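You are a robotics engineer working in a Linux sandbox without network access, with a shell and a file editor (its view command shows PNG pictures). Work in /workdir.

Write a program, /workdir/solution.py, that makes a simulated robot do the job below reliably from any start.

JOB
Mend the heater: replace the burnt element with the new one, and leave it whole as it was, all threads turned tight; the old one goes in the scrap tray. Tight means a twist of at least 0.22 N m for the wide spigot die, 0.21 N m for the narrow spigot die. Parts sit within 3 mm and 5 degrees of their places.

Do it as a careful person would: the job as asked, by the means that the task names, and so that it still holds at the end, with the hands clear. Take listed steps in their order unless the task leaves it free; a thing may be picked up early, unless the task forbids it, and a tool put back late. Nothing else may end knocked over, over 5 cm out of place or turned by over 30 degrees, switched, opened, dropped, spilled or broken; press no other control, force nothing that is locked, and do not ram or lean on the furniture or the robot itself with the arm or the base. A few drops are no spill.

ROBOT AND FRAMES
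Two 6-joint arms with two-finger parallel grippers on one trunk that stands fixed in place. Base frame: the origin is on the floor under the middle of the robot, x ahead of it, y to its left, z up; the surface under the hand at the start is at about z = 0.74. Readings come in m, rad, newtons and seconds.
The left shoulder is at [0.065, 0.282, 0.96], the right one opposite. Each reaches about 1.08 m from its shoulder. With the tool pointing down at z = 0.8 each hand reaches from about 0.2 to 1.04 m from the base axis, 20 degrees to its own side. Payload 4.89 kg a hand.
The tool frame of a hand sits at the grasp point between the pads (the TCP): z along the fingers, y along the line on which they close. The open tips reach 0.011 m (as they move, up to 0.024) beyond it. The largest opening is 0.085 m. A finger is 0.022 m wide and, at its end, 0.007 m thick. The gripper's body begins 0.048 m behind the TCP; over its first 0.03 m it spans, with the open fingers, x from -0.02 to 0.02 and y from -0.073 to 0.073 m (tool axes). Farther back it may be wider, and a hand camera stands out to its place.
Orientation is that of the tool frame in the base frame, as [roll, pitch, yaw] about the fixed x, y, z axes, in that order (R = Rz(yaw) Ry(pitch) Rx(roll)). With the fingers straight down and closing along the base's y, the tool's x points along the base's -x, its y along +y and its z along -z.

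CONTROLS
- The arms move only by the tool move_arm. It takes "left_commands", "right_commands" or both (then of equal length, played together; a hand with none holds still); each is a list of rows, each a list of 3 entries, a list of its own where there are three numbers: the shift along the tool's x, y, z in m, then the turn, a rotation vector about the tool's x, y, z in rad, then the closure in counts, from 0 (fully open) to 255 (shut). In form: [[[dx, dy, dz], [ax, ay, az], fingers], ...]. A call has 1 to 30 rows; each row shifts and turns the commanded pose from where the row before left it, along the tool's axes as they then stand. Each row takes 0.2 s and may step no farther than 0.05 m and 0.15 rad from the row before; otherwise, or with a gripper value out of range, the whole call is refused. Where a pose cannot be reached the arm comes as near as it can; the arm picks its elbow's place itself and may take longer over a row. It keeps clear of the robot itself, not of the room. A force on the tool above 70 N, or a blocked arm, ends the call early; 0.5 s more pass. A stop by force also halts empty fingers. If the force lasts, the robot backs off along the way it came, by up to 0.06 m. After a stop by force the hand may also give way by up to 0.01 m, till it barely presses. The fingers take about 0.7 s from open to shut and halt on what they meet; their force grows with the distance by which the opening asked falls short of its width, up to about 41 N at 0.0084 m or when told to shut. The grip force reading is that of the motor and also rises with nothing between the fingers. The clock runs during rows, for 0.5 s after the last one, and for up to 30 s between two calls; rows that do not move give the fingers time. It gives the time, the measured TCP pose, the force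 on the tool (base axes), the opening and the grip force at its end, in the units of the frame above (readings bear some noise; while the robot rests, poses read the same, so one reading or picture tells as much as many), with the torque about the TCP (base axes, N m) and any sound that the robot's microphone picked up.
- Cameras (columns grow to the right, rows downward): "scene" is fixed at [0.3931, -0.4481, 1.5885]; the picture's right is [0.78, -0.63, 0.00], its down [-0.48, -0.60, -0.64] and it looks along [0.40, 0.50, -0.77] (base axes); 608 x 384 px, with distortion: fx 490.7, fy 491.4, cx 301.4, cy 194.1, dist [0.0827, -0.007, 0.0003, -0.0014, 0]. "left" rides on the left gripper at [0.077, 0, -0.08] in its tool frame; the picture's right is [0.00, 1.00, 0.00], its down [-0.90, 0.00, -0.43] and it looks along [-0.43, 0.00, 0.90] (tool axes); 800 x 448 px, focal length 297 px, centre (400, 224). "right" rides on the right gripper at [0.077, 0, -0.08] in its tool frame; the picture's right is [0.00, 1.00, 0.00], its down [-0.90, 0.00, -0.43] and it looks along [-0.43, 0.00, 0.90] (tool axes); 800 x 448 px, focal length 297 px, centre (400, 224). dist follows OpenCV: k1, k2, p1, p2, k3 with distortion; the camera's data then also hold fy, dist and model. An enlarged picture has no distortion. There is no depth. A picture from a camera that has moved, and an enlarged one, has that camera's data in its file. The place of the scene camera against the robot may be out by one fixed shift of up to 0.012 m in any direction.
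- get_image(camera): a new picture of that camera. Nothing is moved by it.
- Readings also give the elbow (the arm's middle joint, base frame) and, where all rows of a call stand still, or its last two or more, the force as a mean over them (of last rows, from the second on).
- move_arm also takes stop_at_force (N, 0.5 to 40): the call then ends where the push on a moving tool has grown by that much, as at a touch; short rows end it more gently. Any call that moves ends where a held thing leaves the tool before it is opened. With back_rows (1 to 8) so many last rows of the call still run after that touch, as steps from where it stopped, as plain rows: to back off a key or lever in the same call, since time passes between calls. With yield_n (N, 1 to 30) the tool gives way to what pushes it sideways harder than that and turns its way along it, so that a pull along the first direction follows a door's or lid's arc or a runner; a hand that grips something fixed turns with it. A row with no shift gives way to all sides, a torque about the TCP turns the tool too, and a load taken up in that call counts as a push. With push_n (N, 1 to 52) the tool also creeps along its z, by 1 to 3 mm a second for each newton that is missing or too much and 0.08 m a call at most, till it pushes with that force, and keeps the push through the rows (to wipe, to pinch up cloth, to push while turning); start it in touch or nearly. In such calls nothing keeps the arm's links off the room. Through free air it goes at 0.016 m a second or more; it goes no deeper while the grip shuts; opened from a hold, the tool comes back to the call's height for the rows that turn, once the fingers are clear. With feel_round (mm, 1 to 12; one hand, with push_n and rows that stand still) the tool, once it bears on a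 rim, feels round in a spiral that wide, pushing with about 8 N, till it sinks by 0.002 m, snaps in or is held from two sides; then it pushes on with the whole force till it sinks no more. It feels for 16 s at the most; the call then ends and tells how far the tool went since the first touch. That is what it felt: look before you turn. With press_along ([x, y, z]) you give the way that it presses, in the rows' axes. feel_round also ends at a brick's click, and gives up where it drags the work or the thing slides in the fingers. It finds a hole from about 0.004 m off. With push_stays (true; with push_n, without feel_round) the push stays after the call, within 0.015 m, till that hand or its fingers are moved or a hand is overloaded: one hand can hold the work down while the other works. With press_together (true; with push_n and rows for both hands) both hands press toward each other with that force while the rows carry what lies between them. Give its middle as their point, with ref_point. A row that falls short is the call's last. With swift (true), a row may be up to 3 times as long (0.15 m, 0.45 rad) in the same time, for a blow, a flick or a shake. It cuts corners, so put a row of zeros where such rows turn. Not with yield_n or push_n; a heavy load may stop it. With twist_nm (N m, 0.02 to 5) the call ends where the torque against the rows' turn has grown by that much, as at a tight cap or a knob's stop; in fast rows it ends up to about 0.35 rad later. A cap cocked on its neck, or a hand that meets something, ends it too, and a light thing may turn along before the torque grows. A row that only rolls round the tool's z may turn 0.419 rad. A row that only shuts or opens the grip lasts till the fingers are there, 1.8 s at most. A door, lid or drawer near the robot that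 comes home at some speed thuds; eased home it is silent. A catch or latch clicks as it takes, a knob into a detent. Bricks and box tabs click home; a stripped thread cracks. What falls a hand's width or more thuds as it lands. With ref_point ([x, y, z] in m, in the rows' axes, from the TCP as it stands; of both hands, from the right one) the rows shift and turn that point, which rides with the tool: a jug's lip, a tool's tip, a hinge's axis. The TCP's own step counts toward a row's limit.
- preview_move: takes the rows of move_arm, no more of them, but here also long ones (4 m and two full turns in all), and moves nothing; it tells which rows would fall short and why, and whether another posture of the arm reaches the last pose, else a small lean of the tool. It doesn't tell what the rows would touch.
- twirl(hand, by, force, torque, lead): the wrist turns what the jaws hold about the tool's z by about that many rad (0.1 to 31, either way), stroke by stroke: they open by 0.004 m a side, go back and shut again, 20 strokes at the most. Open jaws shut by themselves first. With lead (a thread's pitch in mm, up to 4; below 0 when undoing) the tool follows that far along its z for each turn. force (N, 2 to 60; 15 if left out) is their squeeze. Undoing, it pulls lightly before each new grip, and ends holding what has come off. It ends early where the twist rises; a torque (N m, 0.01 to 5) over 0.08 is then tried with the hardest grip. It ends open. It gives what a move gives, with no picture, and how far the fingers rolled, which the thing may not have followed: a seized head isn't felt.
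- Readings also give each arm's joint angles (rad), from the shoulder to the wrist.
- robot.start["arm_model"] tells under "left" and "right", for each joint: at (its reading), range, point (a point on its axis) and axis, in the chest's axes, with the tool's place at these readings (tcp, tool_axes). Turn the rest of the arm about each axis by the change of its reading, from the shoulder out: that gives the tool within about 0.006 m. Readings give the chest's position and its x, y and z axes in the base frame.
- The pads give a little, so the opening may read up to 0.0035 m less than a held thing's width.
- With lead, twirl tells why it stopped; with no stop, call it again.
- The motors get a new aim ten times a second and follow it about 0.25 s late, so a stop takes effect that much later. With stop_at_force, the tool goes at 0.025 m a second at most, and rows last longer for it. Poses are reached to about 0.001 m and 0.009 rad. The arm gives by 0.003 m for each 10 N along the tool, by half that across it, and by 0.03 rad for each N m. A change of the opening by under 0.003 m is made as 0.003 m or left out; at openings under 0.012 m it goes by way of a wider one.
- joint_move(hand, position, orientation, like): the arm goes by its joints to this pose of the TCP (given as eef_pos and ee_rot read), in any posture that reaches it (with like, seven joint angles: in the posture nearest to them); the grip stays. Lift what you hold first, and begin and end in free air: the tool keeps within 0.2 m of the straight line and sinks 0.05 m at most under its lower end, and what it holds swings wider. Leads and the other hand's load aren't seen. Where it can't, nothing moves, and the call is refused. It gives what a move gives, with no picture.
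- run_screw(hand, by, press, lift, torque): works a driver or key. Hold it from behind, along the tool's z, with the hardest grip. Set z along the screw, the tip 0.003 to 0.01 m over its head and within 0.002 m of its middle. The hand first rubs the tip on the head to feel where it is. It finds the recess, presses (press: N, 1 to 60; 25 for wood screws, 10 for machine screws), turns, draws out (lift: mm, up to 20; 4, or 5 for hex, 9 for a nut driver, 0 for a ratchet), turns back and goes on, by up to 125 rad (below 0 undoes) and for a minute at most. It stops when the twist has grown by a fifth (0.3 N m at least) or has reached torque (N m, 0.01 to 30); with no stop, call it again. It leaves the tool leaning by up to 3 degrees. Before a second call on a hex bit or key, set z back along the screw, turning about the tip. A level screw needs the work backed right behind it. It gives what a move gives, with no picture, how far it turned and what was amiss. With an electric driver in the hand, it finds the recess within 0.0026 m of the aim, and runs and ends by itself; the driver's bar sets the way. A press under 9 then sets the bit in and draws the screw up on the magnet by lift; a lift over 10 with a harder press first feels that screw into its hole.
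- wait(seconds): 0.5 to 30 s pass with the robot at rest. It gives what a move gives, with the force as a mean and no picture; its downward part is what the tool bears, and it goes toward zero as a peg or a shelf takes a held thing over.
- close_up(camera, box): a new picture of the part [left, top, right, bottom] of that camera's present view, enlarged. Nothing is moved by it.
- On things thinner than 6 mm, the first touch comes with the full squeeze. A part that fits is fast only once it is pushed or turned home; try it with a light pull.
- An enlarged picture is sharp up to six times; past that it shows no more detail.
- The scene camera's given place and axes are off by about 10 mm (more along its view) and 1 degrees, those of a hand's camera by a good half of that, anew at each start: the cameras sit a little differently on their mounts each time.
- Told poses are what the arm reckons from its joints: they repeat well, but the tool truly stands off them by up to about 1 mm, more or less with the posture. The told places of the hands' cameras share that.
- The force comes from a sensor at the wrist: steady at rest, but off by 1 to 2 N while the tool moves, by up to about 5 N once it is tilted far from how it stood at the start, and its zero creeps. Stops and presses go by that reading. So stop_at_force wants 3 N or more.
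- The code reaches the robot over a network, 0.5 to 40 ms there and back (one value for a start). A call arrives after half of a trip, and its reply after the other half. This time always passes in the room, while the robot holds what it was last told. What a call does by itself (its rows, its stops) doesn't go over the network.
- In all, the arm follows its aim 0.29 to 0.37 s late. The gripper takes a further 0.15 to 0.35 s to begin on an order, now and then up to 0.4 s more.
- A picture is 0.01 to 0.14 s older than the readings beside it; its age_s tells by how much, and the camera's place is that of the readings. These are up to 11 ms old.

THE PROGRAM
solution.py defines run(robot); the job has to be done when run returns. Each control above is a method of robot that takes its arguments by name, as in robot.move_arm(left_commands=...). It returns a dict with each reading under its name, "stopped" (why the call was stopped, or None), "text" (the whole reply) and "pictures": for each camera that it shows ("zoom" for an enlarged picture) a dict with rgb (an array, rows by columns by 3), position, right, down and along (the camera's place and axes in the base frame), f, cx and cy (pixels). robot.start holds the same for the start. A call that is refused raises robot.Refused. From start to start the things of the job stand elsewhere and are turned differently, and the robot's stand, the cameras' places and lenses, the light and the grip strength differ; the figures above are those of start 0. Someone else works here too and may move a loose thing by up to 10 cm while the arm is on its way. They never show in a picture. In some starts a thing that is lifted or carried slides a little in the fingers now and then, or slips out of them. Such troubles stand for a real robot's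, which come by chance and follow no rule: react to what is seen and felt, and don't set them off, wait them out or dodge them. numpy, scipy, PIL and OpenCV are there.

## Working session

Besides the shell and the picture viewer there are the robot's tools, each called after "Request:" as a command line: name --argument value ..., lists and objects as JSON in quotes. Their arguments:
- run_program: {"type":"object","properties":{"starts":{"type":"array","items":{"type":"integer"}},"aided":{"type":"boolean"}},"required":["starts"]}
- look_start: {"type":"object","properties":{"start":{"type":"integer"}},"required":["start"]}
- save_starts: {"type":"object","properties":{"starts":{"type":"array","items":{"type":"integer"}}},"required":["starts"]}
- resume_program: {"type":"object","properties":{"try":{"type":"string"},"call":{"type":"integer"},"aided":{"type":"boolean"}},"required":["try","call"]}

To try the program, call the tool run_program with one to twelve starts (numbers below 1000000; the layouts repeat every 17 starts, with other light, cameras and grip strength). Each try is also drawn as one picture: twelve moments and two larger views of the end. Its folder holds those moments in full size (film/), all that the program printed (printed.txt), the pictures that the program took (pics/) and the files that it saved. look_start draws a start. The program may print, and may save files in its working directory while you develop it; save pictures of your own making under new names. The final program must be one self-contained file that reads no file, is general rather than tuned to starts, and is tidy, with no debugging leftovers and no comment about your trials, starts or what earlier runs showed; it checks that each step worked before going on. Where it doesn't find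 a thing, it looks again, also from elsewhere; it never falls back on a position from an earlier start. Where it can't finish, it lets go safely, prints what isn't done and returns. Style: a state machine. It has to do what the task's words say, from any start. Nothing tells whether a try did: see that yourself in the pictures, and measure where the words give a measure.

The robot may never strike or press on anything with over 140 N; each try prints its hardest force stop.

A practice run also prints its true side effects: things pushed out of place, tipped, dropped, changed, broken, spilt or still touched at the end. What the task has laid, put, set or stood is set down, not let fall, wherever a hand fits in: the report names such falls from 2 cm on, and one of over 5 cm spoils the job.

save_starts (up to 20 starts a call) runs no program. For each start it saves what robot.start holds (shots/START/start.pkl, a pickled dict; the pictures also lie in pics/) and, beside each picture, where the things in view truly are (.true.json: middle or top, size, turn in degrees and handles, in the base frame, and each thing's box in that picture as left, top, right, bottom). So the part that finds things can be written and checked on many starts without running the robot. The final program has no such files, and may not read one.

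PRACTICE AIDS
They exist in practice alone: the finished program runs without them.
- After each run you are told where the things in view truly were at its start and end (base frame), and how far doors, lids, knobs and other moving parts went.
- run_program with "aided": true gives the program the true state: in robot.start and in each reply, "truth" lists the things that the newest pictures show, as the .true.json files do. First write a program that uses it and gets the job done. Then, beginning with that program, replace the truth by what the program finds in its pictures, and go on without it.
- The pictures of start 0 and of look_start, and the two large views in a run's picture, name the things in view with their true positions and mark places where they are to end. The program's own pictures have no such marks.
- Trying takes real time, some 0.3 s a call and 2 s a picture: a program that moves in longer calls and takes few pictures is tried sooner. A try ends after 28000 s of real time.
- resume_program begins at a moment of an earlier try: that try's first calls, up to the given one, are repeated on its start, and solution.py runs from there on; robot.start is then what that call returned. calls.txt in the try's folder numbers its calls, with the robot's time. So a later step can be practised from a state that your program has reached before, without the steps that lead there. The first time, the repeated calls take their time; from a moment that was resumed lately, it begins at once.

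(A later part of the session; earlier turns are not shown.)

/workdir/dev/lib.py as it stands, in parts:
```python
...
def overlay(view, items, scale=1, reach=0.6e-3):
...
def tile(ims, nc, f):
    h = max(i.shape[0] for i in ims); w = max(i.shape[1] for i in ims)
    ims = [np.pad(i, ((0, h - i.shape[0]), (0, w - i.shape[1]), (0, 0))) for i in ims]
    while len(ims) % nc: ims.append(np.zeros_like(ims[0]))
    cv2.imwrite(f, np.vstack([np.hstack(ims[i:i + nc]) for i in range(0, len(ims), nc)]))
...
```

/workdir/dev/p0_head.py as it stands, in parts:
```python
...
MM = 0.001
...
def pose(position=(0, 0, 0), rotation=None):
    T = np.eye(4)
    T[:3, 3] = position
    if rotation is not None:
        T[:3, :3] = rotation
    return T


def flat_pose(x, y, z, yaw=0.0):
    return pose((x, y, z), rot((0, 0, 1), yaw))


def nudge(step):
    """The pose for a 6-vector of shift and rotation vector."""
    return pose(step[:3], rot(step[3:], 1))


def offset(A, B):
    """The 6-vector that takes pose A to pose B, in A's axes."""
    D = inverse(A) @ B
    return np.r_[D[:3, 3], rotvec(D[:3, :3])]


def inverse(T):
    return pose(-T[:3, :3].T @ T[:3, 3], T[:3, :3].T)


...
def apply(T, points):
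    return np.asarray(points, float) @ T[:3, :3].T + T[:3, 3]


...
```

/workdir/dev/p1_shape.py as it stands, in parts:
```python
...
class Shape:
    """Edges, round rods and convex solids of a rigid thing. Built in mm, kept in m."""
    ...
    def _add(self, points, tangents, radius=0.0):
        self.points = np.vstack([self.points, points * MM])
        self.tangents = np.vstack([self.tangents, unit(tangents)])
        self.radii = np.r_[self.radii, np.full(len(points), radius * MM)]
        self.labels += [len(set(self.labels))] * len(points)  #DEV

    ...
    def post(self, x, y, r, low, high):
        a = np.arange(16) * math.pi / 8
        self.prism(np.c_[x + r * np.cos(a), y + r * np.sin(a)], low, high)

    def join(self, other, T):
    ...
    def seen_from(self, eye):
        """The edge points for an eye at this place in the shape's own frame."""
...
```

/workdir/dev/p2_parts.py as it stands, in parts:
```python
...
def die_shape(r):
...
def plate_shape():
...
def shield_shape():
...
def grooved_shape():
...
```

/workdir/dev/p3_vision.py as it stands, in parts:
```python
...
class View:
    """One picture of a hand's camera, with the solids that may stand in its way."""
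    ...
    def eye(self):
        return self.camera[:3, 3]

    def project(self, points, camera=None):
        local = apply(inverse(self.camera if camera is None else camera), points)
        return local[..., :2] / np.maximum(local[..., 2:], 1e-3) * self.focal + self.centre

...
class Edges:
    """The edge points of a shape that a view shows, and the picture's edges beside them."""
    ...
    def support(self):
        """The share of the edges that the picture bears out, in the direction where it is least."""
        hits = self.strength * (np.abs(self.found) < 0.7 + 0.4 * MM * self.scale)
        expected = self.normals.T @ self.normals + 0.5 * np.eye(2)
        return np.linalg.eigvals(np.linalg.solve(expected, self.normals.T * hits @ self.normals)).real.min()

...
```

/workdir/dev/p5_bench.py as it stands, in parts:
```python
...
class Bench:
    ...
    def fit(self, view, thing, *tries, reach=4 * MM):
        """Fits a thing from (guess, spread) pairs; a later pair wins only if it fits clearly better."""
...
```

```bash
cd /workdir/dev; cat harness.py build.py lib.py grid.py
```

```text
# ================================================================ DEV harness
import os, pickle, sys, time, types, io, traceback
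np.set_printoptions(precision=4, suppress=True, linewidth=200)
DEV = types.SimpleNamespace(calls=0, t=0.0, pics=0, t0=time.time(), truth=None, fits=[], view=None, robot=None)
SPREADS = {v: k for k, v in list(globals().items()) if isinstance(v, tuple) and len(v) == 6 and k.isupper()}


def extra(text):
    return ' | '.join(l for l in text.split('\n') if not l.startswith(('left_', 'right_', 'chest', 'time')) and 'joints allow' not in l)[:260]


def note(tag, *a):
    print('     ', tag, *[extra(x) if isinstance(x, str) else round(float(x), 4) if isinstance(x, float) else x for x in a], flush=True)


def short(T):
    r = Rotation.from_matrix(T[:3, :3]).as_euler('xyz', degrees=True)
    return '(%.1f %.1f %.1f | %.1f %.1f %.1f)' % (*T[:3, 3] * 1000, *r)


def note_fit(view, thing, guess, spread, fit):
    d = offset(guess, fit.pose) * 1000
    c = view.colour(apply(fit.pose, thing.face))
    print('      fit p%s %-13s %-10s q%.2f s%.2f %s d=%s col=%s' % (view.picture.get('n'), thing.name, SPREADS.get(tuple(spread)), fit.quality, fit.share, short(fit.pose), d.round(1), None if c is None else c.astype(int)), flush=True)
    DEV.fits.append(dict(n=view.picture.get('n'), name=thing.name, guess=guess, spread=spread, pose=fit.pose, q=fit.quality, camera=view.camera, blinds=view.blinds, hand=view.hand, shape=thing.shape.__dict__ if thing.name == 'heater' else None))


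def note_calibration(arm, views, heater, fit):
    print('      calibrated', arm.side, 'q%.2f' % fit.quality, short(fit.pose), (offset(np.eye(4), fit.mount_error) * 1000).round(1))
    for v in views:
        f = Fit(heater.shape, fit.pose, [v], IN_FIXTURE, 2 * MM)
        print('        view', v.picture.get('n'), 'q%.2f' % f.quality, (offset(fit.pose, f.pose) * 1000)[[0, 1, 5]].round(2))


class Saver(pickle.Pickler):
    def persistent_id(self, o):
        if o is DEV.robot: return ('robot', '')
        if isinstance(o, enum.Enum): return ('enum', type(o).__name__ + '.' + o.name)
        if isinstance(o, (type, types.FunctionType)) and globals().get(o.__name__) is o and o.__module__ == __name__: return ('name', o.__name__)


class Loader(pickle.Unpickler):
    def persistent_load(self, p):
        return DEV.robot if p[0] == 'robot' else eval(p[1])


def note_state(job, state):
    print('[%d t%.0f r%.0f] %s %s %s %s' % (DEV.calls, DEV.t, time.time() - DEV.t0, state.name, job.part and job.part.name, job.goal and job.goal.name, job.arm.side), flush=True)
    try:
        os.makedirs('ck', exist_ok=True)
        with open('ck/%d_%s.pkl' % (DEV.calls, state.name), 'wb') as f:
            Saver(f).dump((job, state, DEV.calls, DEV.pics))
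    except Exception as e:
        print('checkpoint failed', e)
    if 'on_state' in globals(): on_state(job, state)


class Spy:
    def __init__(self, robot):
        self.inner, self.start, self.Refused = robot, robot.start, robot.Refused

    def __getattr__(self, name):
        def call(**kw):
            r = getattr(self.inner, name)(**kw)
            DEV.calls += 1
            DEV.t = r.get('time_s', DEV.t)
            if name not in ('get_image', 'close_up') and (r.get('stopped') or 'heard' in r['text']):
                if 'heard' in r['text'] or not ('stop_at_force' in kw or 'twist_nm' in kw): print('      !! call', DEV.calls, extra(r['text']), flush=True)
            for p in (r.get('pictures') or {}).values():
                DEV.pics += 1
                p['n'] = DEV.pics
                os.makedirs('v', exist_ok=True)
                cv2.imwrite('v/%03d.png' % DEV.pics, p['rgb'][..., ::-1])
                pickle.dump(({k: v for k, v in p.items() if k != 'rgb'}, r.get('truth')), open('v/%03d.pkl' % DEV.pics, 'wb'))
                if r.get('truth'):
                    things = r['truth']['things'] if isinstance(r['truth'], dict) else r['truth']
                    seen = DEV.truth = DEV.truth or {}
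                    for t in things:
                        now = (t.get('centre'), t['yaw'], t.get('tilt'))
                        if 'centre' in t and seen.get(t['name']) != now: print('      truth', t['name'], *now, t.get('foot_top_z'))
                        seen[t['name']] = now
            return r
        return call


def run(robot):
    DEV.robot = Spy(robot)
    try:
        if RESUME:
            job, state, DEV.calls, DEV.pics = Loader(open(RESUME, 'rb')).load()
            if 'on_resume' in globals(): state = on_resume(job, state) or state
            job.run(state)
        else:
            Job(DEV.robot).run()
    except SystemExit as e:
        print('exit', e)
    except Exception:
        traceback.print_exc(file=sys.stdout)
    finally:
        pickle.dump(DEV.fits, open('fits.pkl', 'wb'))
        print('done: calls', DEV.calls, 'sim', DEV.t, 'real %.0f' % (time.time() - DEV.t0))
"""build.py final | dev [resume_checkpoint] [extra.py]"""
import glob, sys, re
src = ''.join(open(f).read() for f in sorted(glob.glob('/workdir/dev/p[0-9]_*.py')))
if sys.argv[1] == 'final':
    src = ''.join(l for l in src.splitlines(True) if '#DEV' not in l)
else:
    ck = [a for a in sys.argv[2:] if a.endswith('.pkl')]
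    src += '\nRESUME = %r\n' % ('/workdir/' + ck[0] if ck else None) + open('/workdir/dev/harness.py').read()
    for a in sys.argv[2:]:
        if a.endswith('.py'): src += '\n' + open(a).read()
compile(src, 'solution.py', 'exec')
open('/workdir/solution.py', 'w').write(src)
print(len(src.splitlines()), 'lines')
import glob, pickle, os, sys
for _f in sorted(glob.glob('/workdir/dev/p[0-9]_*.py')): exec(compile(open(_f).read(), _f, 'exec'))
np.set_printoptions(precision=4, suppress=True, linewidth=160)
def loadpic(f): return pickle.load(open(f, 'rb'))['pic']
def overlay(view, items, scale=1, reach=0.6e-3):
    im = cv2.resize(view.rgb[..., ::-1], None, fx=scale, fy=scale, interpolation=cv2.INTER_CUBIC).copy()
    for shape, T in items:
        e = Edges(view, shape, T, reach)
        for i in range(e.count):
            ok = e.strength[i] > 0.3 and abs(e.found[i]) < 0.7 + 0.4e-3 * e.scale[i]
            p = ((e.pixels[i] + 0.5) * scale - 0.5) * 8
            cv2.circle(im, (int(p[0]), int(p[1])), 9, (0, 255, 0) if ok else (0, 0, 255), -1, cv2.LINE_AA, 3)
    return im
def rectify(view, T, z, x0, x1, y0, y1, res, grid=5):
    xs = np.arange(x0, x1, res); ys = np.arange(y1, y0, -res)
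    P = np.stack([*np.meshgrid(xs, ys), np.full((len(ys), len(xs)), z)], -1) * MM
    im = view.sample(view.project(apply(T, P)), view.rgb)[..., ::-1].copy()
    if grid:
        for x in range(int(math.ceil(x0 / grid)) * grid, int(x1), grid):
            for y in range(int(math.ceil(y0 / grid)) * grid, int(y1), grid):
                cv2.circle(im, (round((x - x0) / res), round((y1 - y) / res)), 1, (0, 0, 255) if x % 10 == 0 and y % 10 == 0 else (255, 0, 0), -1)
            if x % 10 == 0: cv2.putText(im, str(x), (round((x - x0) / res) - 10, 12), 0, 0.4, (0, 255, 255), 1)
        for y in range(int(math.ceil(y0 / 10)) * 10, int(y1), 10): cv2.putText(im, str(y), (0, round((y1 - y) / res) + 4), 0, 0.4, (0, 255, 255), 1)
    return im
def tile(ims, nc, f):
    h = max(i.shape[0] for i in ims); w = max(i.shape[1] for i in ims)
    ims = [np.pad(i, ((0, h - i.shape[0]), (0, w - i.shape[1]), (0, 0))) for i in ims]
    while len(ims) % nc: ims.append(np.zeros_like(ims[0]))
    cv2.imwrite(f, np.vstack([np.hstack(ims[i:i + nc]) for i in range(0, len(ims), nc)]))
def fingers_old(T, gap):
    s = Shape(); h = gap / 2 / MM
    for k in (1, -1):
        for y0, y1, z0, z1, w in ((h, h + 8, -20, 24, 11), (h + 4, h + 24, -45, 2, 14), (h + 4, 75, -90, -20, 20)):
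            s.prism(box(-w, w, min(k * y0, k * y1), max(k * y0, k * y1)), z0, z1)
    return [move_solid(T, p) for p in s.solids]
def report(shape, items):
    """mean signed miss (mm, along image normal) per edge label"""
    acc = {}
    for view, T in items:
        e = Edges(view, shape, T, 1.0e-3)
        if not e.count: continue
        lab = np.array(shape.labels)[e.keep]
        J = np.stack([((view.project(apply(T, e.local + d * 1e-4)) - e.pixels) * e.normals).sum(1) / 0.1 for d in np.eye(3)], 1)
        for l in set(lab):
            m = (lab == l) & (e.strength > 0.3)
            if m.sum() >= 3:
                j = J[m].mean(0); k = np.abs(j[:2]).argmax()
                acc.setdefault(l, []).append('%s%+.1f(%d%%)' % ('xy'[k], np.median(e.found[m] / J[m, k]), 100 * m.sum() / (lab == l).sum()))
    L = np.array(shape.labels)
    for l in sorted(acc):
        p = shape.points[L == l] * 1000
        if np.linalg.norm(p[0] - p[-1]) > 2.5 * np.linalg.norm(p[0] - p[1]): print(l, p[0].round(0), p[-1].round(0), shape.radii[L == l][0] * 1000 or '', ' '.join(acc[l]))
import sys, cv2, numpy as np
out, nc, sc = sys.argv[1], int(sys.argv[2]), float(sys.argv[3])
ims = []
for f in sys.argv[4:]:
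    im = cv2.imread(f); im = cv2.resize(im, (int(800 * sc), int(448 * sc)), interpolation=cv2.INTER_AREA)
    cv2.putText(im, f.split('/')[-1][:-4], (4, 16), 0, 0.5, (0, 255, 255), 1); ims.append(im)
while len(ims) % nc: ims.append(np.zeros_like(ims[0]))
cv2.imwrite(out, np.vstack([np.hstack(ims[i:i + nc]) for i in range(0, len(ims), nc)]))
```

```bash
cd /workdir/runs/010_start1; ls . ck; cat printed.txt | cut -c1-220
```

```text
.:
calls.txt
ck
film
film.png
fits.pkl
pics
printed.txt
solution.py
v

ck:
0_SURVEY.pkl
102_LIFT.pkl
104_SET_DOWN.pkl
113_VERIFY.pkl
115_AIM.pkl
115_CHOOSE.pkl
115_PLAN.pkl
118_TAKE.pkl
11_CALIBRATE.pkl
127_UNSCREW.pkl
157_LIFT.pkl
159_SET_DOWN.pkl
167_VERIFY.pkl
169_AIM.pkl
169_CHOOSE.pkl
169_PLAN.pkl
173_TAKE.pkl
182_UNCLIP.pkl
185_RECOVER.pkl
47_TAKE_STOCK.pkl
52_AIM.pkl
52_CHOOSE.pkl
52_PLAN.pkl
56_TAKE.pkl
65_UNSCREW.pkl
[0 t0 r0] SURVEY None None right
      truth element [0.747, -0.241, 0.76] 87.0 0 [0.748, 0.772]
      truth flat plate half [0.684, 0.063, 0.799] -90.0 0 [0.794, 0.804]
      truth perforated heat shield [0.684, -0.028, 0.799] -90.0 0 [0.787, 0.81]
      truth wide spigot die [0.684, 0.04, 0.819] -90.0 0 [0.804, 0.834]
      truth narrow spigot die [0.684, 0.106, 0.819] -90.0 0 [0.804, 0.834]
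      truth burnt element [0.684, 0.047, 0.796] -90.0 0 [0.784, 0.808]
      truth scrap tray [0.599, -0.203, 0.762] -90.0 0 [0.75, 0.775]
      truth grooved plate half [0.684, 0.041, 0.797] -90.0 0 [0.78, 0.814]
      truth rework kit board [0.694, 0.042, 0.765] -90.0 0 [0.74, 0.789]
      truth rework kit leaflet [0.977, 0.079, 0.873] -90.0 0 [0.74, 1.005]
      fit p1 heater        ROUGH      q0.75 s1.00 (681.6 36.6 776.2 | 0.9 -0.3 89.9) d=[ 3.8 -1.6 -3.8 16.  -5.3 -1.6] col=[227 180  79]
      fit p1 heater        ROUGH      q0.21 s1.00 (673.9 17.6 774.5 | -0.0 0.1 89.6) d=[ 4.9 -1.9 -5.5 -0.3  1.8 -7. ] col=[101  74  37]
      fit p1 heater        ROUGH      q0.09 s1.00 (655.7 -98.0 777.5 | 0.2 -0.3 -97.8) d=[ -2.9   1.5  -2.5   3.8  -6.1 -34.2] col=[55 39 25]
      fit p1 heater        ROUGH      q0.12 s1.00 (660.3 -7.3 776.2 | 0.1 0.4 87.6) d=[ 0.1 -2.3 -3.8  1.2  6.9  8.7] col=[104 102  89]
      fit p2 heater        ROUGH      q0.83 s1.00 (681.1 36.2 775.8 | 1.3 0.0 89.8) d=[ 0.9  0.5 -4.2 22.7  0.3 -3.2] col=[170 135  68]
      fit p2 heater        ROUGH      q0.23 s1.00 (667.1 38.2 775.8 | 0.7 -0.3 77.3) d=[ -0.8  -1.6  -4.2  12.8  -5.7 -19.7] col=[171 136  69]
      fit p2 heater        ROUGH      q0.06 s1.00 (644.8 32.3 775.5 | 0.2 -0.2 98.7) d=[-1.2 -1.2 -4.5  3.6 -3.2  0.1] col=[67 60 33]
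      fit p2 heater        ROUGH      q0.09 s1.00 (675.4 62.6 785.7 | -0.1 0.1 91.6) d=[ 3.3  2.1  5.7 -2.   2.1 28.2] col=[142 108  97]
      fit p3 leaflet       ROUGH      q0.13 s1.00 (860.8 83.7 740.6 | -0.0 0.0 -0.1) d=[ 1.6  0.2  0.6 -0.4  0.3 -9.3] col=[73 93 73]
      fit p3 leaflet       ROUGH      q0.25 s1.00 (860.3 -45.7 740.9 | 0.1 0.0 -0.0) d=[ 1.1  2.8  0.9  1.4  0.2 -7.8] col=[74 94 75]
      fit p3 leaflet       ROUGH      q0.18 s1.00 (860.2 50.2 741.2 | 0.1 -0.0 -0.0) d=[ 1.   2.7  1.2  1.4 -0.3 -7.8] col=[70 87 70]
      fit p3 leaflet       ROUGH      q0.28 s1.00 (892.0 81.9 737.6 | -0.2 0.1 -4.3) d=[ 0.8 -0.8 -2.4 -2.9  1.6  4.2] col=[154 152 133]
      fit p3 leaflet       ROUGH      q0.20 s1.00 (880.5 75.8 738.4 | -0.1 0.0 0.3) d=[-0.7 -1.7 -1.6 -2.3  0.5 -3.2] col=[197 191 167]
      fit p4 leaflet       ROUGH      q0.27 s1.00 (860.7 -41.1 740.7 | 0.0 0.0 -0.0) d=[ 1.5  1.4  0.7  0.6  0.1 -7.7] col=[68 86 68]
      fit p4 leaflet       ROUGH      q0.22 s1.00 (861.4 56.5 740.2 | -0.0 0.0 -0.2) d=[ 2.2 -3.2  0.2 -0.8  0.6 10.7] col=[67 84 67]
      fit p4 leaflet       ROUGH      q0.23 s1.00 (890.3 75.0 739.1 | 0.0 0.0 1.1) d=[ -0.9   1.8  -0.9   0.8   0.6 -10.6] col=[185 180 156]
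      fit p4 leaflet       ROUGH      q0.15 s1.00 (861.2 90.9 740.5 | 0.0 0.0 -0.1) d=[ 2.   1.4  0.5  0.8  0.  -9.1] col=[67 85 67]
      fit p4 leaflet       ROUGH      q0.08 s1.00 (860.9 -6.3 740.7 | 0.0 -0.0 -0.1) d=[ 1.6  0.2  0.7  0.  -0.1 -8.8] col=[69 88 70]
      fit p5 leaflet       ROUGH      q0.37 s1.00 (861.1 77.3 740.5 | -0.1 0.0 -0.3) d=[  1.9   1.8   0.5  -2.2   0.5 -12.6] col=[67 86 67]
      fit p5 leaflet       ROUGH      q0.43 s1.00 (879.8 74.9 739.3 | -0.3 0.0 0.2) d=[ 0.5  1.1 -0.7 -4.7  0.6 16.8] col=[181 176 154]
      fit p5 leaflet       ROUGH      q0.36 s1.00 (888.4 75.9 739.3 | -0.1 0.0 -2.2) d=[-0.8 -0.6 -0.7 -2.5  0.  18.8] col=[174 169 149]
      fit p5 leaflet       ROUGH      q0.12 s1.00 (860.2 43.8 741.3 | 0.1 -0.0 -0.0) d=[ 1.   2.3  1.3  1.5 -0.5 -8.3] col=[62 78 62]
      fit p5 leaflet       ROUGH      q0.20 s1.00 (861.1 -53.1 740.3 | 0.0 -0.0 0.0) d=[-0.1  1.4  0.3  0.6 -0.3 -6.9] col=[65 82 66]
[11 t15 r17] CALIBRATE None None right
      fit p6 heater        ROUGH      q0.83 s1.00 (687.6 39.5 776.4 | 0.8 0.5 90.0) d=[ 0.5  1.5 -3.6 14.5  8.9 -0.9] col=[173 139  74]
      fit p6 heater        ROUGH      q0.09 s0.88 (687.9 16.9 780.1 | -0.0 -0.4 90.2) d=[-2.   1.2  0.1 -0.8 -7.   4.2] col=[145 112  73]
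      fit p6 heater        ROUGH      q0.13 s0.98 (687.9 27.3 780.8 | -0.6 -0.7 -83.6) d=[ -1.9  -1.    0.8 -10.3 -11.6  10.2] col=[150 117  60]
      fit p6 heater        ROUGH      q0.17 s0.97 (686.0 58.6 777.1 | 0.2 0.0 91.3) d=[ -0.5  -3.   -2.9   3.6   0.3 -28.5] col=[171 137 107]
      fit p7 heater        ROUGH      q0.74 s1.00 (683.1 36.6 776.9 | 1.2 -0.3 89.9) d=[ 1.7 -2.  -3.1 20.4 -4.8 -0.9] col=[161 126  60]
      fit p7 heater        ROUGH      q0.15 s0.90 (664.3 14.4 784.7 | -0.3 -0.3 86.6) d=[-0.6  0.8  4.7 -4.8 -5.9 -8.1] col=[111 101  48]
      fit p7 heater        ROUGH      q0.08 s0.90 (666.7 28.5 777.5 | -0.2 -0.1 114.7) d=[  0.6  -2.5  -2.5  -3.3  -0.9 -25.8] col=[91 77 34]
      fit p7 heater        ROUGH      q0.06 s0.75 (649.9 19.7 780.2 | -0.4 0.4 77.4) d=[  0.4   1.4   0.2  -7.1   6.3 -17.2] col=[75 64 45]
      fit p7 heater        ROUGH      q0.08 s0.99 (673.6 44.2 779.8 | 0.0 -0.0 -99.7) d=[  1.2   0.8  -0.2   0.2  -0.2 -17. ] col=[155 121  64]
      fit p8 heater        ROUGH      q0.73 s1.00 (682.9 35.9 776.6 | 1.1 -0.0 89.8) d=[-1.   0.1 -3.4 19.2 -0.4 -2.8] col=[135 104  49]
      fit p8 heater        ROUGH      q0.18 s1.00 (671.0 37.4 775.4 | 0.1 0.3 78.6) d=[-3.1 -2.4 -4.6  1.   5.5  3.9] col=[108  81  37]
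      fit p8 heater        ROUGH      q0.07 s0.94 (669.8 58.5 781.0 | 0.1 0.0 98.5) d=[ 1.7  0.9  1.   1.8  0.4 -3.1] col=[115  87  38]
      fit p8 heater        ROUGH      q0.04 s0.85 (657.2 55.7 778.3 | -0.3 -0.1 108.5) d=[  1.8  -3.3  -1.7  -5.5  -1.4 -31.8] col=[98 76 60]
      fit p8 heater        ROUGH      q0.06 s1.00 (678.4 22.6 776.8 | 0.5 0.7 -92.2) d=[-1.3  3.3 -3.2  7.9 12.8 11.8] col=[154 122  58]
      fit p9 heater        ROUGH      q0.73 s1.00 (679.8 40.7 775.3 | -0.2 0.1 90.0) d=[-2.3 -0.7 -4.7 -3.2  1.2 -0.7] col=[154 120  56]
      fit p9 heater        ROUGH      q0.21 s0.97 (679.8 56.5 771.0 | -0.0 0.4 89.9) d=[-4.5  1.3 -9.  -0.5  6.8 -1.1] col=[125 104  44]
      fit p9 heater        ROUGH      q0.08 s0.94 (670.3 61.7 775.8 | 0.1 -0.2 97.6) d=[ -1.4  -1.2  -4.2   1.6  -3.7 -18.7] col=[157 125  61]
      fit p9 heater        ROUGH      q0.07 s1.00 (663.3 29.1 782.3 | -0.0 -0.1 -111.0) d=[  0.2   0.6   2.3  -0.1  -1.6 -11.1] col=[104 101  83]
      calibrated right q0.77 (684.0 40.3 779.4 | 0.0 -0.0 90.0) [  3.4  -2.1  -2.2 -18.6   3.1  -2. ]
        view 6 q0.91 [-0.08  0.15  2.86]
        view 7 q0.76 [ 0.26 -0.05 -0.3 ]
        view 8 q0.71 [-0.17 -0.05 -0.53]
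        view 9 q0.68 [-0.01  0.29  3.33]
      fit p10 heater        ROUGH      q0.81 s1.00 (680.4 41.1 788.2 | 0.8 -0.1 90.0) d=[-2.  -0.5  8.8 14.4 -2.6  0.2] col=[155 116  58]
      fit p10 heater        ROUGH      q0.11 s1.00 (680.7 49.9 784.0 | 0.0 0.7 89.7) d=[-7.1  1.2  4.6  0.4 11.4 -4.6] col=[153 115  58]
      fit p10 heater        ROUGH      q0.26 s0.88 (680.1 21.6 786.7 | 0.3 0.1 90.5) d=[-1.4 -0.1  7.3  5.5  2.3  8.3] col=[131 101  45]
      fit p10 heater        ROUGH      q0.08 s0.97 (683.0 28.6 777.6 | -0.1 -0.3 -84.5) d=[-1.1 -0.9 -1.8 -1.6 -4.8 -5.6] col=[139 102  41]
      fit p10 heater        ROUGH      q0.05 s1.00 (666.5 40.9 779.4 | -0.0 -0.0 98.9) d=[-0.2 -0.6 -0.  -0.3 -0.9  3.7] col=[135  98  47]
      fit p11 heater        ROUGH      q0.71 s1.00 (683.5 43.3 788.5 | 0.5 -0.4 90.0) d=[-1.7  4.5  9.1  8.2 -7.6  0.5] col=[144 106  49]
      fit p11 heater        ROUGH      q0.17 s1.00 (681.6 39.2 773.7 | -0.4 0.5 90.0) d=[-1.9 -3.7 -5.7 -6.6  9.4  0.6] col=[120  88  38]
      fit p11 heater        ROUGH      q0.08 s0.90 (675.2 63.6 779.3 | -0.2 0.1 102.0) d=[ 2.6  0.1 -0.1 -3.1  0.9  6.9] col=[146 118 106]
      fit p11 heater        ROUGH      q0.10 s0.93 (679.1 20.6 784.0 | -0.1 -0.2 96.1) d=[-0.4  0.8  4.6 -1.  -3.7  4.7] col=[115  84  34]
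      fit p11 heater        ROUGH      q0.16 s0.92 (684.6 61.8 787.1 | 0.1 0.3 89.5) d=[-1.3  3.4  7.7  2.6  5.3 -9.3] col=[149 124 110]
      fit p12 heater        ROUGH      q0.67 s1.00 (683.5 42.7 787.8 | 0.5 -0.1 89.9) d=[ 3.6  4.5  8.4  8.8 -1.8 -2.4] col=[150 112  51]
      fit p12 heater        ROUGH      q0.18 s1.00 (675.3 45.7 780.2 | 0.2 -0.1 79.6) d=[  0.8  -1.1   0.8   3.3  -2.3 -29.7] col=[122  89  41]
      fit p12 heater        ROUGH      q0.09 s1.00 (671.6 37.7 779.5 | -0.5 0.4 93.9) d=[  2.4  -2.    0.1  -8.7   6.9 -32.6] col=[130  93  47]
      fit p12 heater        ROUGH      q0.05 s1.00 (708.0 33.6 776.9 | -0.1 -0.2 84.3) d=[-1.2 -2.1 -2.5 -2.3 -4.   2.1] col=[159 129  87]
      fit p13 heater        ROUGH      q0.70 s1.00 (685.8 39.6 787.5 | -0.1 -0.1 90.0) d=[ 4.6 -1.8  8.1 -2.5 -1.   0.4] col=[153 113  51]
      fit p13 heater        ROUGH      q0.09 s0.99 (688.1 49.6 777.3 | -0.1 -0.3 87.1) d=[-1.5 -0.2 -2.1 -2.1 -5.2 -0.4] col=[134  96  43]
      fit p13 heater        ROUGH      q0.21 s1.00 (694.2 40.2 784.5 | -0.4 0.4 97.0) d=[  1.7   3.5   5.1  -6.8   7.2 -30.1] col=[155 115  53]
      fit p13 heater        ROUGH      q0.15 s0.94 (683.7 23.7 780.3 | 0.1 0.1 -95.5) d=[-2.3  1.6  0.9  0.9  1.2  5.9] col=[152 111  57]
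      fit p13 heater        ROUGH      q0.09 s0.93 (675.3 60.8 782.4 | -0.0 -0.1 -72.0) d=[  0.    3.3   3.   -0.3  -1.9 -40.7] col=[132  94  36]
      calibrated left q0.73 (683.1 40.5 778.7 | 0.0 -0.0 90.0) [-2.1 -5.9  8.5 -7.  -1.7 -2.9]
        view 10 q0.86 [ 0.05 -0.06  2.07]
        view 11 q0.71 [ 0.23  0.   -0.09]
        view 12 q0.66 [-0.14 -0.01 -0.83]
        view 13 q0.70 [-0.08 -0.07  2.86]
[47 t80 r83] TAKE_STOCK None None right
      fit p14 scrap tray    LEVEL      q0.73 s0.54 (597.4 -202.7 748.8 | -0.0 -0.0 89.0) d=[-1.2 -0.1  0.1 -0.  -0.  27.9] col=[185  92  81]
      fit p14 scrap tray    ASKEW      q0.77 s0.60 (597.9 -202.4 749.0 | -1.0 0.9 89.1) d=[ -0.9  -0.6   0.3 -17.7  16.2  28.6] col=[184  91  80]
      fit p14 scrap tray    LEVEL      q0.53 s0.58 (591.8 -214.4 748.6 | -0.0 -0.0 89.8) d=[ 1.1  1.5 -0.1 -0.2 -0.  -4. ] col=[194  94  83]
      fit p14 scrap tray    ASKEW      q0.59 s0.60 (595.5 -214.9 748.1 | -1.0 -0.5 91.0) d=[  0.6  -2.2  -0.6 -17.   -8.3  17.8] col=[189  93  82]
      fit p14 scrap tray    LEVEL      q0.63 s0.54 (599.2 -214.5 748.5 | 0.0 -0.0 90.1) d=[ 1.   2.1 -0.2  0.  -0.   1.8] col=[181  91  80]
      fit p14 scrap tray    ASKEW      q0.60 s0.54 (599.4 -214.5 748.3 | -0.5 -0.2 90.1) d=[ 0.9  1.9 -0.4 -9.4 -4.2  1.9] col=[181  91  80]
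      fit p14 scrap tray    LEVEL      q0.20 s0.62 (620.9 -271.3 748.7 | -0.0 -0.0 -0.0) d=[-0.4  0.2 -0.  -0.  -0.  -0.8] col=[143  99  90]
      fit p14 scrap tray    ASKEW      q0.23 s0.64 (622.8 -271.4 748.0 | 3.3 2.6 -1.2) d=[  1.5   0.1  -0.7  57.7  44.6 -22.4] col=[143 100  91]
      fit p15 new element   LEVEL      q0.50 s1.00 (749.3 -165.1 748.7 | 0.0 -0.0 -93.0) d=[-1.2 -3.1 -0.   0.  -0.   6. ] col=[242 245 227]
      fit p15 new element   ASKEW      q0.50 s1.00 (749.7 -165.0 747.9 | 0.3 -0.4 -93.2) d=[-1.3 -2.7 -0.8  4.6 -6.4  3.2] col=[241 245 227]
      fit p15 new element   LEVEL      q0.26 s1.00 (741.8 -309.3 748.6 | -0.0 0.0 87.0) d=[ -2.9   3.6  -0.1  -0.    0.  -16.5] col=[116 117 106]
      fit p15 new element   ASKEW      q0.26 s1.00 (742.5 -309.6 746.9 | -0.3 -1.1 87.5) d=[ -3.2   2.9  -1.8  -5.2 -19.9  -7.9] col=[116 117 107]
      fit p15 new element   LEVEL      q0.25 s1.00 (750.9 -180.9 748.7 | 0.0 0.0 -93.0) d=[ 4.5 -1.1  0.   0.1  0.   7.3] col=[87 88 81]
      fit p15 new element   ASKEW      q0.27 s1.00 (750.6 -179.9 744.4 | -7.2 1.1 -90.8) d=[   3.6   -1.5   -4.3 -125.5   16.1   46.5] col=[81 81 74]
      fit p15 new element   LEVEL      q0.20 s1.00 (756.1 -149.5 748.8 | 0.0 -0.0 -93.0) d=[-3.   1.6  0.1  0.1 -0.1  6.4] col=[138 140 128]
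      fit p15 new element   ASKEW      q0.21 s1.00 (755.3 -150.5 750.8 | 0.1 -1.2 -93.6) d=[ -2.    0.9   2.1   2.4 -21.4  -3.8] col=[138 140 128]
      fit p15 new element   LEVEL      q0.00 s0.94 (868.5 -58.0 748.7 | -0.0 -0.0 90.5) d=[ 0.6  1.4 -0.  -0.  -0.  -2.4] col=[158 153 131]
      fit p15 new element   ASKEW      q0.01 s0.98 (867.5 -58.6 748.1 | -7.5 -2.3 92.3) d=[   0.1    2.4   -0.6 -130.9  -41.1   25.4] col=[181 175 153]
[52 t87 r92] CHOOSE None None right
[52 t87 r92] PLAN narrow die MAT right
[52 t87 r92] AIM narrow die MAT left
      fit p16 heater        IN_FIXTURE q0.69 s1.00 (683.3 40.3 778.7 | -0.0 0.0 90.1) d=[-0.2 -0.1  0.  -0.   0.   1.6] col=[168 125  55]
[56 t94 r98] TAKE narrow die MAT left
[65 t106 r109] UNSCREW narrow die MAT left
[102 t173 r217] LIFT narrow die MAT left
[104 t175 r219] SET_DOWN narrow die MAT left
      truth flat plate half [0.684, 0.063, 0.799] -89.0 0 [0.794, 0.804]
      truth perforated heat shield [0.685, -0.028, 0.799] -89.0 0 [0.787, 0.81]
      truth wide spigot die [0.684, 0.04, 0.819] -89.0 0 [0.804, 0.834]
      truth narrow spigot die [0.594, 0.1, 0.8] 163.0 0 [0.785, 0.815]
      truth burnt element [0.684, 0.048, 0.796] -89.0 0 [0.784, 0.808]
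      truth grooved plate half [0.684, 0.041, 0.797] -89.0 0 [0.78, 0.814]
      fit p17 narrow die    IN_GRIP    q0.39 s0.70 (592.6 100.2 784.7 | -0.0 -0.3 0.3) d=[-0.7  0.3 -0.2 -0.2 -0.8  0. ] col=[30 28 20]
      fit p17 narrow die    SLID       q0.74 s0.72 (593.6 100.3 782.6 | -0.1 0.3 0.3) d=[ 0.3  0.5 -2.3 -2.5  8.6  0. ] col=[30 27 20]
[113 t192 r240] VERIFY narrow die MAT left
      truth narrow spigot die [0.594, 0.1, 0.765] 163.0 0 [0.75, 0.78]
      fit p18 narrow die    LEVEL      q0.56 s1.00 (592.7 100.7 748.5 | -0.0 0.0 -0.2) d=[-0.6  0.3 -0.2 -0.   0.1 -0. ] col=[58 54 46]
      fit p18 narrow die    ASKEW      q0.67 s1.00 (593.6 100.6 746.0 | -0.3 0.7 -0.2) d=[ 0.3  0.3 -1.7 -3.2 12.8  0. ] col=[56 52 45]
[115 t193 r242] CHOOSE narrow die MAT left
[115 t193 r242] PLAN wide die MAT left
[115 t193 r242] AIM wide die MAT left
      fit p19 heater        IN_FIXTURE q0.70 s0.99 (683.1 40.5 778.7 | -0.0 -0.0 90.8) d=[ 0.2  0.2 -0.  -0.  -0.  11.2] col=[97 71 28]
[118 t196 r245] TAKE wide die MAT left
[127 t208 r257] UNSCREW wide die MAT left
[157 t271 r376] LIFT wide die MAT left
[159 t274 r379] SET_DOWN wide die MAT left
      truth flat plate half [0.684, 0.063, 0.799] -90.0 0 [0.794, 0.804]
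      truth perforated heat shield [0.683, -0.028, 0.799] -90.0 0 [0.787, 0.81]
      truth wide spigot die [0.579, 0.025, 0.799] 164.0 1 [0.783, 0.814]
      truth burnt element [0.684, 0.048, 0.796] -90.0 0 [0.784, 0.808]
      truth grooved plate half [0.684, 0.041, 0.797] -90.0 0 [0.78, 0.814]
      fit p20 wide die      IN_GRIP    q0.09 s0.77 (578.1 25.4 783.3 | -0.1 -0.2 0.3) d=[-0.6  0.3 -0.1 -0.2 -0.6 -0. ] col=[85 62 28]
      fit p20 wide die      SLID       q0.75 s0.80 (578.3 25.6 781.7 | -0.3 -0.6 0.3) d=[-0.5  0.5 -1.7 -3.6 -8.3 -0. ] col=[88 64 28]
[167 t289 r404] VERIFY wide die MAT left
      truth wide spigot die [0.58, 0.025, 0.765] 164.0 0 [0.75, 0.78]
      fit p21 wide die      LEVEL      q0.56 s1.00 (578.9 25.3 748.3 | -0.0 0.0 -0.2) d=[ 0.1  0.3 -0.4 -0.1  0.   0. ] col=[157 118  57]
      fit p21 wide die      ASKEW      q0.63 s1.00 (579.5 25.1 746.5 | -0.1 0.4 -0.2) d=[ 0.7  0.1 -1.6  3.   1.8  0. ] col=[156 117  56]
[169 t290 r405] CHOOSE wide die MAT left
[169 t290 r405] PLAN heat shield MAT left
[169 t290 r405] AIM heat shield MAT right
      fit p22 heater        IN_FIXTURE q0.79 s0.75 (682.9 41.1 779.4 | -0.0 0.0 90.1) d=[  0.5   0.2  -0.   -0.    0.  -11.1] col=[237 246 237]
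[173 t298 r411] TAKE heat shield MAT right
[182 t310 r421] UNCLIP heat shield MAT right
UNCLIP: the left hand has not arrived
[185 t318 r448] RECOVER heat shield MAT right
exit trouble
done: calls 185 sim 318.0 real 448
```

View /workdir/start0/pics/000_scene.png

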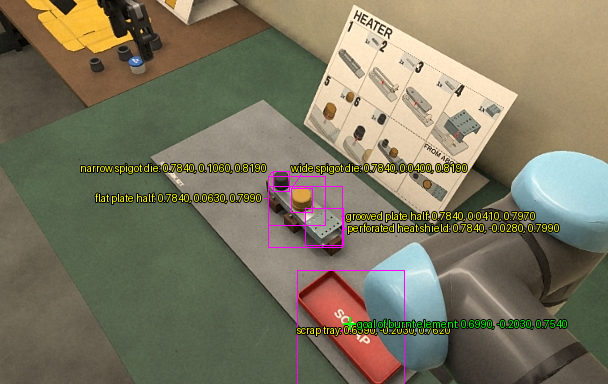

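```bash
cd /workdir/dev; cat >> lib.py <<'EOF'

SHAPES = {'wide die': lambda: die_shape(20), 'narrow die': lambda: die_shape(15), 'heat shield': shield_shape, 'flat plate': plate_shape,
          'burnt element': element_shape, 'new element': element_shape, 'scrap tray': tray_shape, 'leaflet': leaflet_shape}
def runview(run, n, fit=None):
    pic, truth = pickle.load(open('/workdir/runs/%s/v/%03d.pkl' % (run, n), 'rb'))
    pic['rgb'] = cv2.imread('/workdir/runs/%s/v/%03d.png' % (run, n))[..., ::-1].copy()
    v = View(pic, np.eye(4))
    if fit: v.camera, v.blinds, v.hand = fit['camera'], fit['blinds'], fit['hand']
    return v
def runfits(run, n=None, name=None):
    return [f for f in pickle.load(open('/workdir/runs/%s/fits.pkl' % run, 'rb')) if n in (None, f['n']) and name in (None, f['name'])]
def shape_of(f):
    if f['shape']:
        s = Shape(); s.__dict__.update(f['shape']); return s
    return SHAPES[f['name']]()
def short(T):
    r = Rotation.from_matrix(T[:3, :3]).as_euler('xyz', degrees=True)
    return '(%.1f %.1f %.1f | %.1f %.1f %.1f)' % (*T[:3, 3] * 1000, *r)
EOF
cat > showfit.py <<'EOF'
"""showfit.py run out.png ncols scale n[:k] ...   (k-th fit of picture n; default best)"""
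from lib import *
run, out, nc, sc = sys.argv[1], sys.argv[2], int(sys.argv[3]), float(sys.argv[4])
ims = []
for a in sys.argv[5:]:
    n, _, k = a.partition(':'); fs = runfits(run, int(n))
    if not fs: v = runview(run, int(n)); ims.append(overlay(v, [], sc)); continue
    f = fs[int(k)] if k else max(fs, key=lambda f: f['q'])
    v = runview(run, int(n), f); im = overlay(v, [(shape_of(f), f['pose'])], sc)
    cv2.putText(im, '%s %s q%.2f' % (a, f['name'], f['q']), (4, 16), 0, 0.5, (0, 255, 255), 1); ims.append(im)
tile(ims, nc, out)
EOF
python3 showfit.py 010_start1 /tmp/a.png 2 1 18:0 21:0 17:0 20:0 14:0 15:0
```

```text
(no output)
```

View /tmp/a.png

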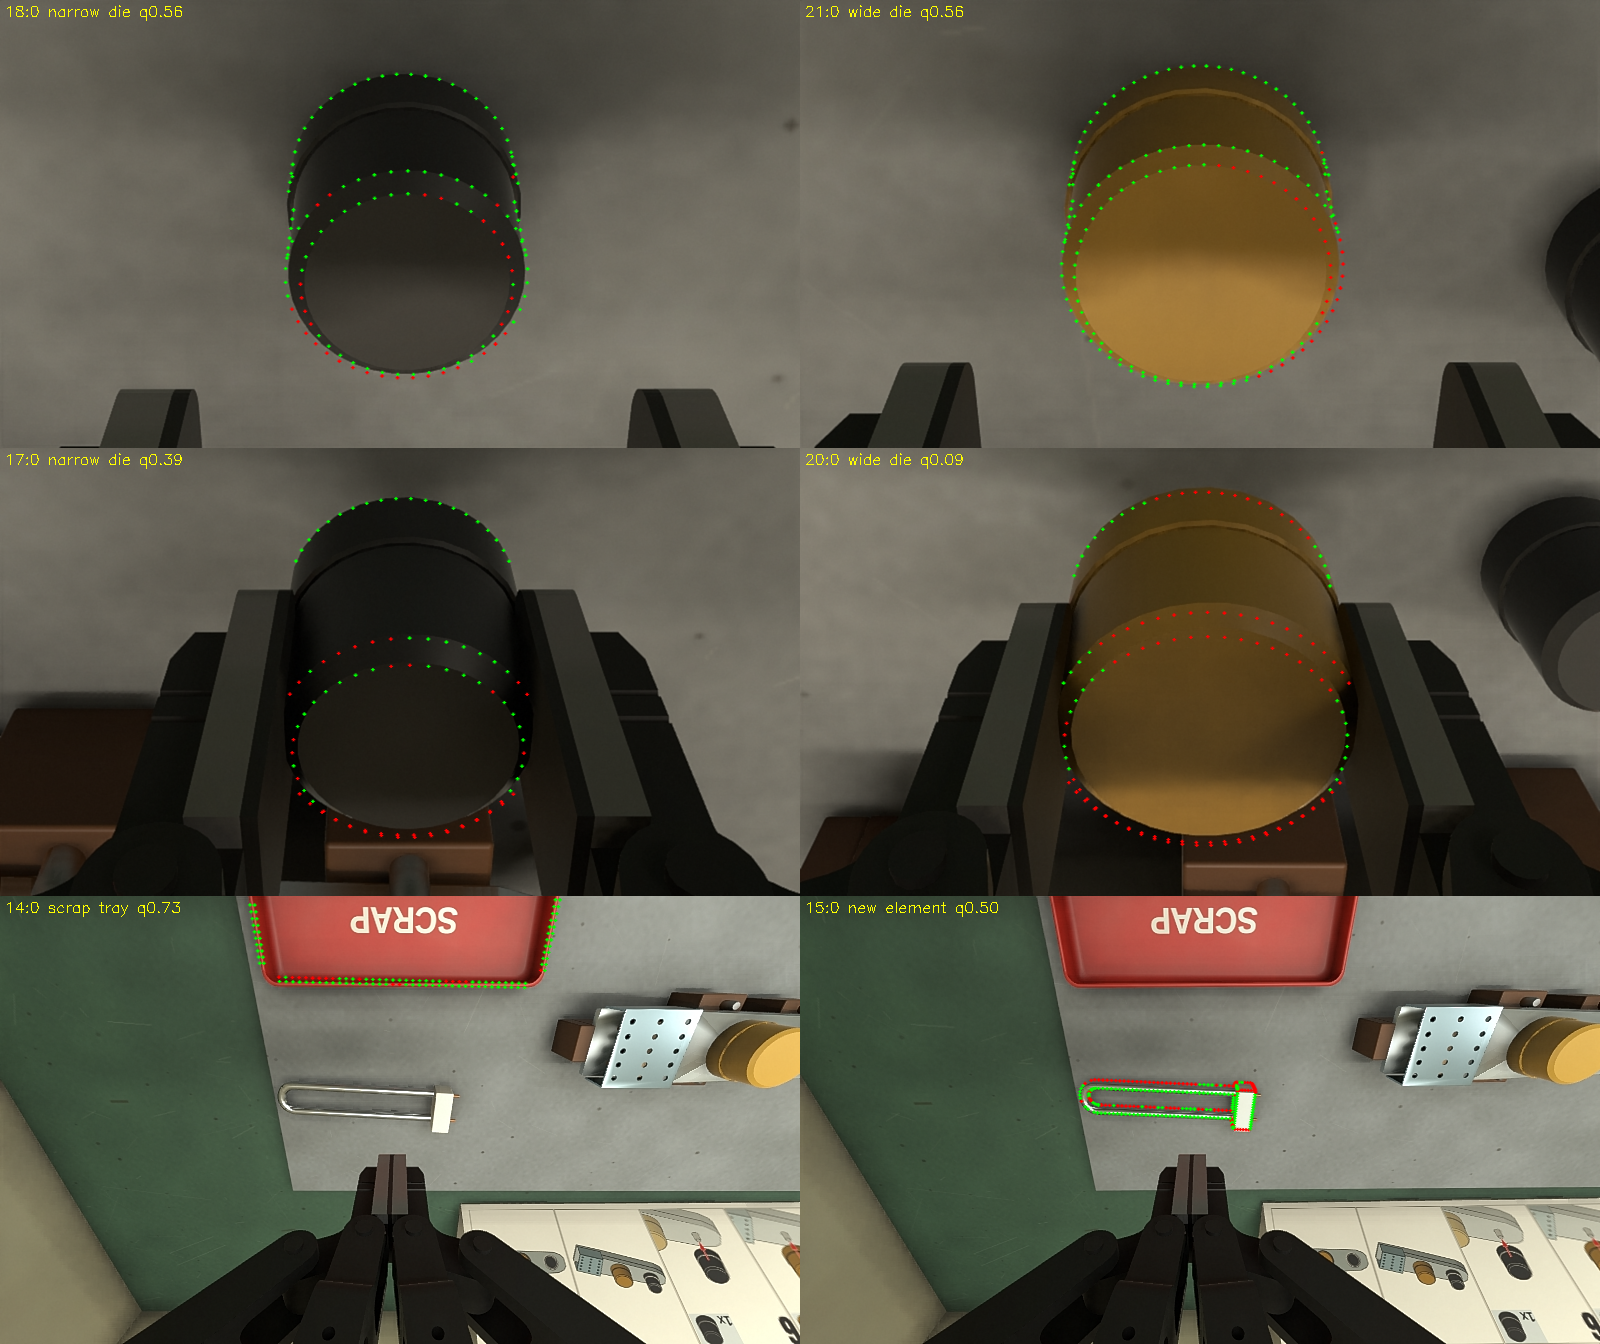

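```bash
cd /workdir/dev; cat > bundle.py <<'EOF'
from lib import *
def bundle(params, prior, items, iters=(2, 1.5, 1, .8, .6, .6, .6)):
    """params: dict name->value; prior: name->sd; items(params)-> list of (view, camera, shape, T)"""
    names = list(prior); p = dict(params)
    for reach in iters:
        its = items(p); es = []
        for v, cam, s, T in its:
            v.camera = cam; es.append(Edges(v, s, T, reach * MM))
        def res(q):
            out = []
            for e, (v, cam, s, T) in zip(es, items(q)):
                eye = apply(inverse(T), cam[:3, 3])
                px = v.project(apply(T, s.seen_from(eye)[e.keep]), cam)
                out.append(e.found - ((px - e.pixels) * e.normals).sum(1))
            return np.concatenate(out)
        r = res(p); J = np.stack([(r - res({**p, n: p[n] + 1e-4})) / 1e-4 for n in names], 1)
        st = np.concatenate([e.strength for e in es]); sc = np.concatenate([e.scale for e in es])
        noise, width = 0.5 + 0.2 * MM * sc, 0.4 + 0.35 * reach * MM * sc
        P = np.array([prior[n] ** -2.0 for n in names]); x = np.array([p[n] - params[n] for n in names]); step = np.zeros(len(names))
        for _ in range(6):
            w = st / noise ** 2 / (1 + ((r - J @ step) / width) ** 2) ** 2
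            H = J.T @ (J * w[:, None]) + np.diag(P)
            step = np.linalg.solve(H, J.T @ (w * r) - P * x)
        for n, d in zip(names, step): p[n] += d
    sd = np.sqrt(np.diag(np.linalg.inv(H)))
    print('  '.join('%s=%.2f(%.2f)' % (n, p[n], s) for n, s in zip(names, sd)))
    print('support', [round(float(e.support()), 2) for e in es])
    return p
EOF
cat > b1.py <<'EOF'
from bundle import *
run = '010_start1'
def arcn(s, x, y, z, r, n):
    a = 2 * math.pi * (np.arange(n) + .5) / n
    s._add(np.c_[x + r * np.cos(a), y + r * np.sin(a), 0 * a + z], np.c_[-np.sin(a), np.cos(a), 0 * a])
def rod(s, z0, z1, r, n):
    for k in (r, -r): s._add(np.c_[np.zeros((n, 2)), np.linspace(z0, z1, n)], np.tile([0, 0, 1.], (n, 1)), k)
def die(r, p):
    s = Shape()
    arcn(s, 0, 0, 30 + p['ztop'], r + p['rtop'], 50); arcn(s, 0, 0, p['zch'], r + p['rb'], 50); arcn(s, 0, 0, p['z0'], r + p['rc'], 50)
    arcn(s, 0, 0, p['zc'], r + p['rc'], 50)
    rod(s, 14, 27, r + p['rb'], 6); rod(s, 1, 10, r + p['rc'], 5)
    s.post(0, 0, r - .2, 0, 27.5); s.post(0, 0, r + .8, 0, 10); s.post(0, 0, r - 2.2, 28, 29.8)
    return s
V = {n: runview(run, n, runfits(run, n)[0]) for n in (6, 7, 8, 9, 10, 11, 12, 13, 16, 18, 21)}
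for v in V.values(): v.blinds = v.hand
mr = offset(np.eye(4), inverse(runview(run, 14).told) @ runfits(run, 14)[0]['camera']) * 1000
ml = offset(np.eye(4), inverse(runview(run, 16).told) @ runfits(run, 16)[0]['camera']) * 1000
P = dict(ztop=0, rtop=-2, zch=28, rb=0, z0=0, rc=1, zc=11, hx=684, hy=40.3, ha=0, gx=683.1, gy=40.5, ga=0, nx=593.2, ny=100.7, wx=579.2, wy=25.2, zs=0., zp=0.)
S = dict(ztop=1, rtop=1, zch=1, rb=1, z0=1, rc=1, zc=1, hx=2, hy=2, ha=9, gx=2, gy=2, ga=9, nx=2, ny=2, wx=2, wy=2, zs=1, zp=1)
for i in range(6):
    P['r%d' % i], P['l%d' % i] = mr[i], ml[i]; S['r%d' % i] = S['l%d' % i] = 9
G, PL, SH = grooved_shape(), plate_shape(), shield_shape()
def items(p):
    out = []; W, N = die(20, p), die(15, p)
    H = Shape().join(G, np.eye(4)).join(PL, pose(Z * (14 + p['zp']) * MM)).join(SH, pose(np.array([-68, 0, 7.5 + p['zs']]) * MM)).join(W, pose(Z * 24 * MM)).join(N, pose(np.array([66, 0, 24]) * MM))
    for n, v in V.items():
        k = 'r' if n < 10 else 'l'
        cam = v.told @ nudge(np.array([p[k + str(i)] for i in range(6)]) * MM)
        if n < 10: out.append((v, cam, H, flat_pose(p['hx'] * MM, p['hy'] * MM, .7794, math.pi / 2 + p['ha'] * MM)))
        elif n <= 16: out.append((v, cam, H, flat_pose(p['gx'] * MM, p['gy'] * MM, .7787, math.pi / 2 + p['ga'] * MM)))
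        elif n == 18: out.append((v, cam, N, flat_pose(p['nx'] * MM, p['ny'] * MM, .7487)))
        else: out.append((v, cam, W, flat_pose(p['wx'] * MM, p['wy'] * MM, .7487)))
    return out
print(mr, ml)
p = bundle(P, S, items)
tile([overlay(v, [(s, T)], 1) for v, c, s, T in items(p) if v in (V[6], V[7], V[10], V[16], V[18], V[21])], 2, '/tmp/a.png')
EOF
python3 b1.py
```

```text
[  3.4373  -2.1411  -2.2367 -18.6349   3.139   -1.9771] [-2.1074 -5.8501  8.4888 -6.9815 -1.7186 -2.9449]
ztop=-0.27(0.11)  rtop=-2.44(0.02)  zch=27.43(0.10)  rb=-0.43(0.01)  z0=0.18(0.12)  rc=0.91(0.02)  zc=9.97(0.13)  hx=683.88(0.02)  hy=40.33(0.02)  ha=2.16(0.45)  gx=683.21(0.02)  gy=40.60(0.02)  ga=1.26(0.36)  nx=592.60(0.05)  ny=100.58(0.04)  wx=578.74(0.05)  wy=24.98(0.04)  zs=-0.74(0.10)  zp=-0.84(0.11)  r0=4.07(0.10)  l0=-2.50(0.08)  r1=-1.17(0.15)  l1=-4.79(0.12)  r2=-1.25(0.09)  l2=9.36(0.09)  r3=-12.94(0.69)  l3=-0.66(0.58)  r4=0.26(0.51)  l4=0.35(0.41)  r5=-2.20(0.32)  l5=-0.80(0.24)
support [0.89, 0.77, 0.67, 0.83, 0.87, 0.75, 0.7, 0.8, 0.66, 0.68, 0.67]
```

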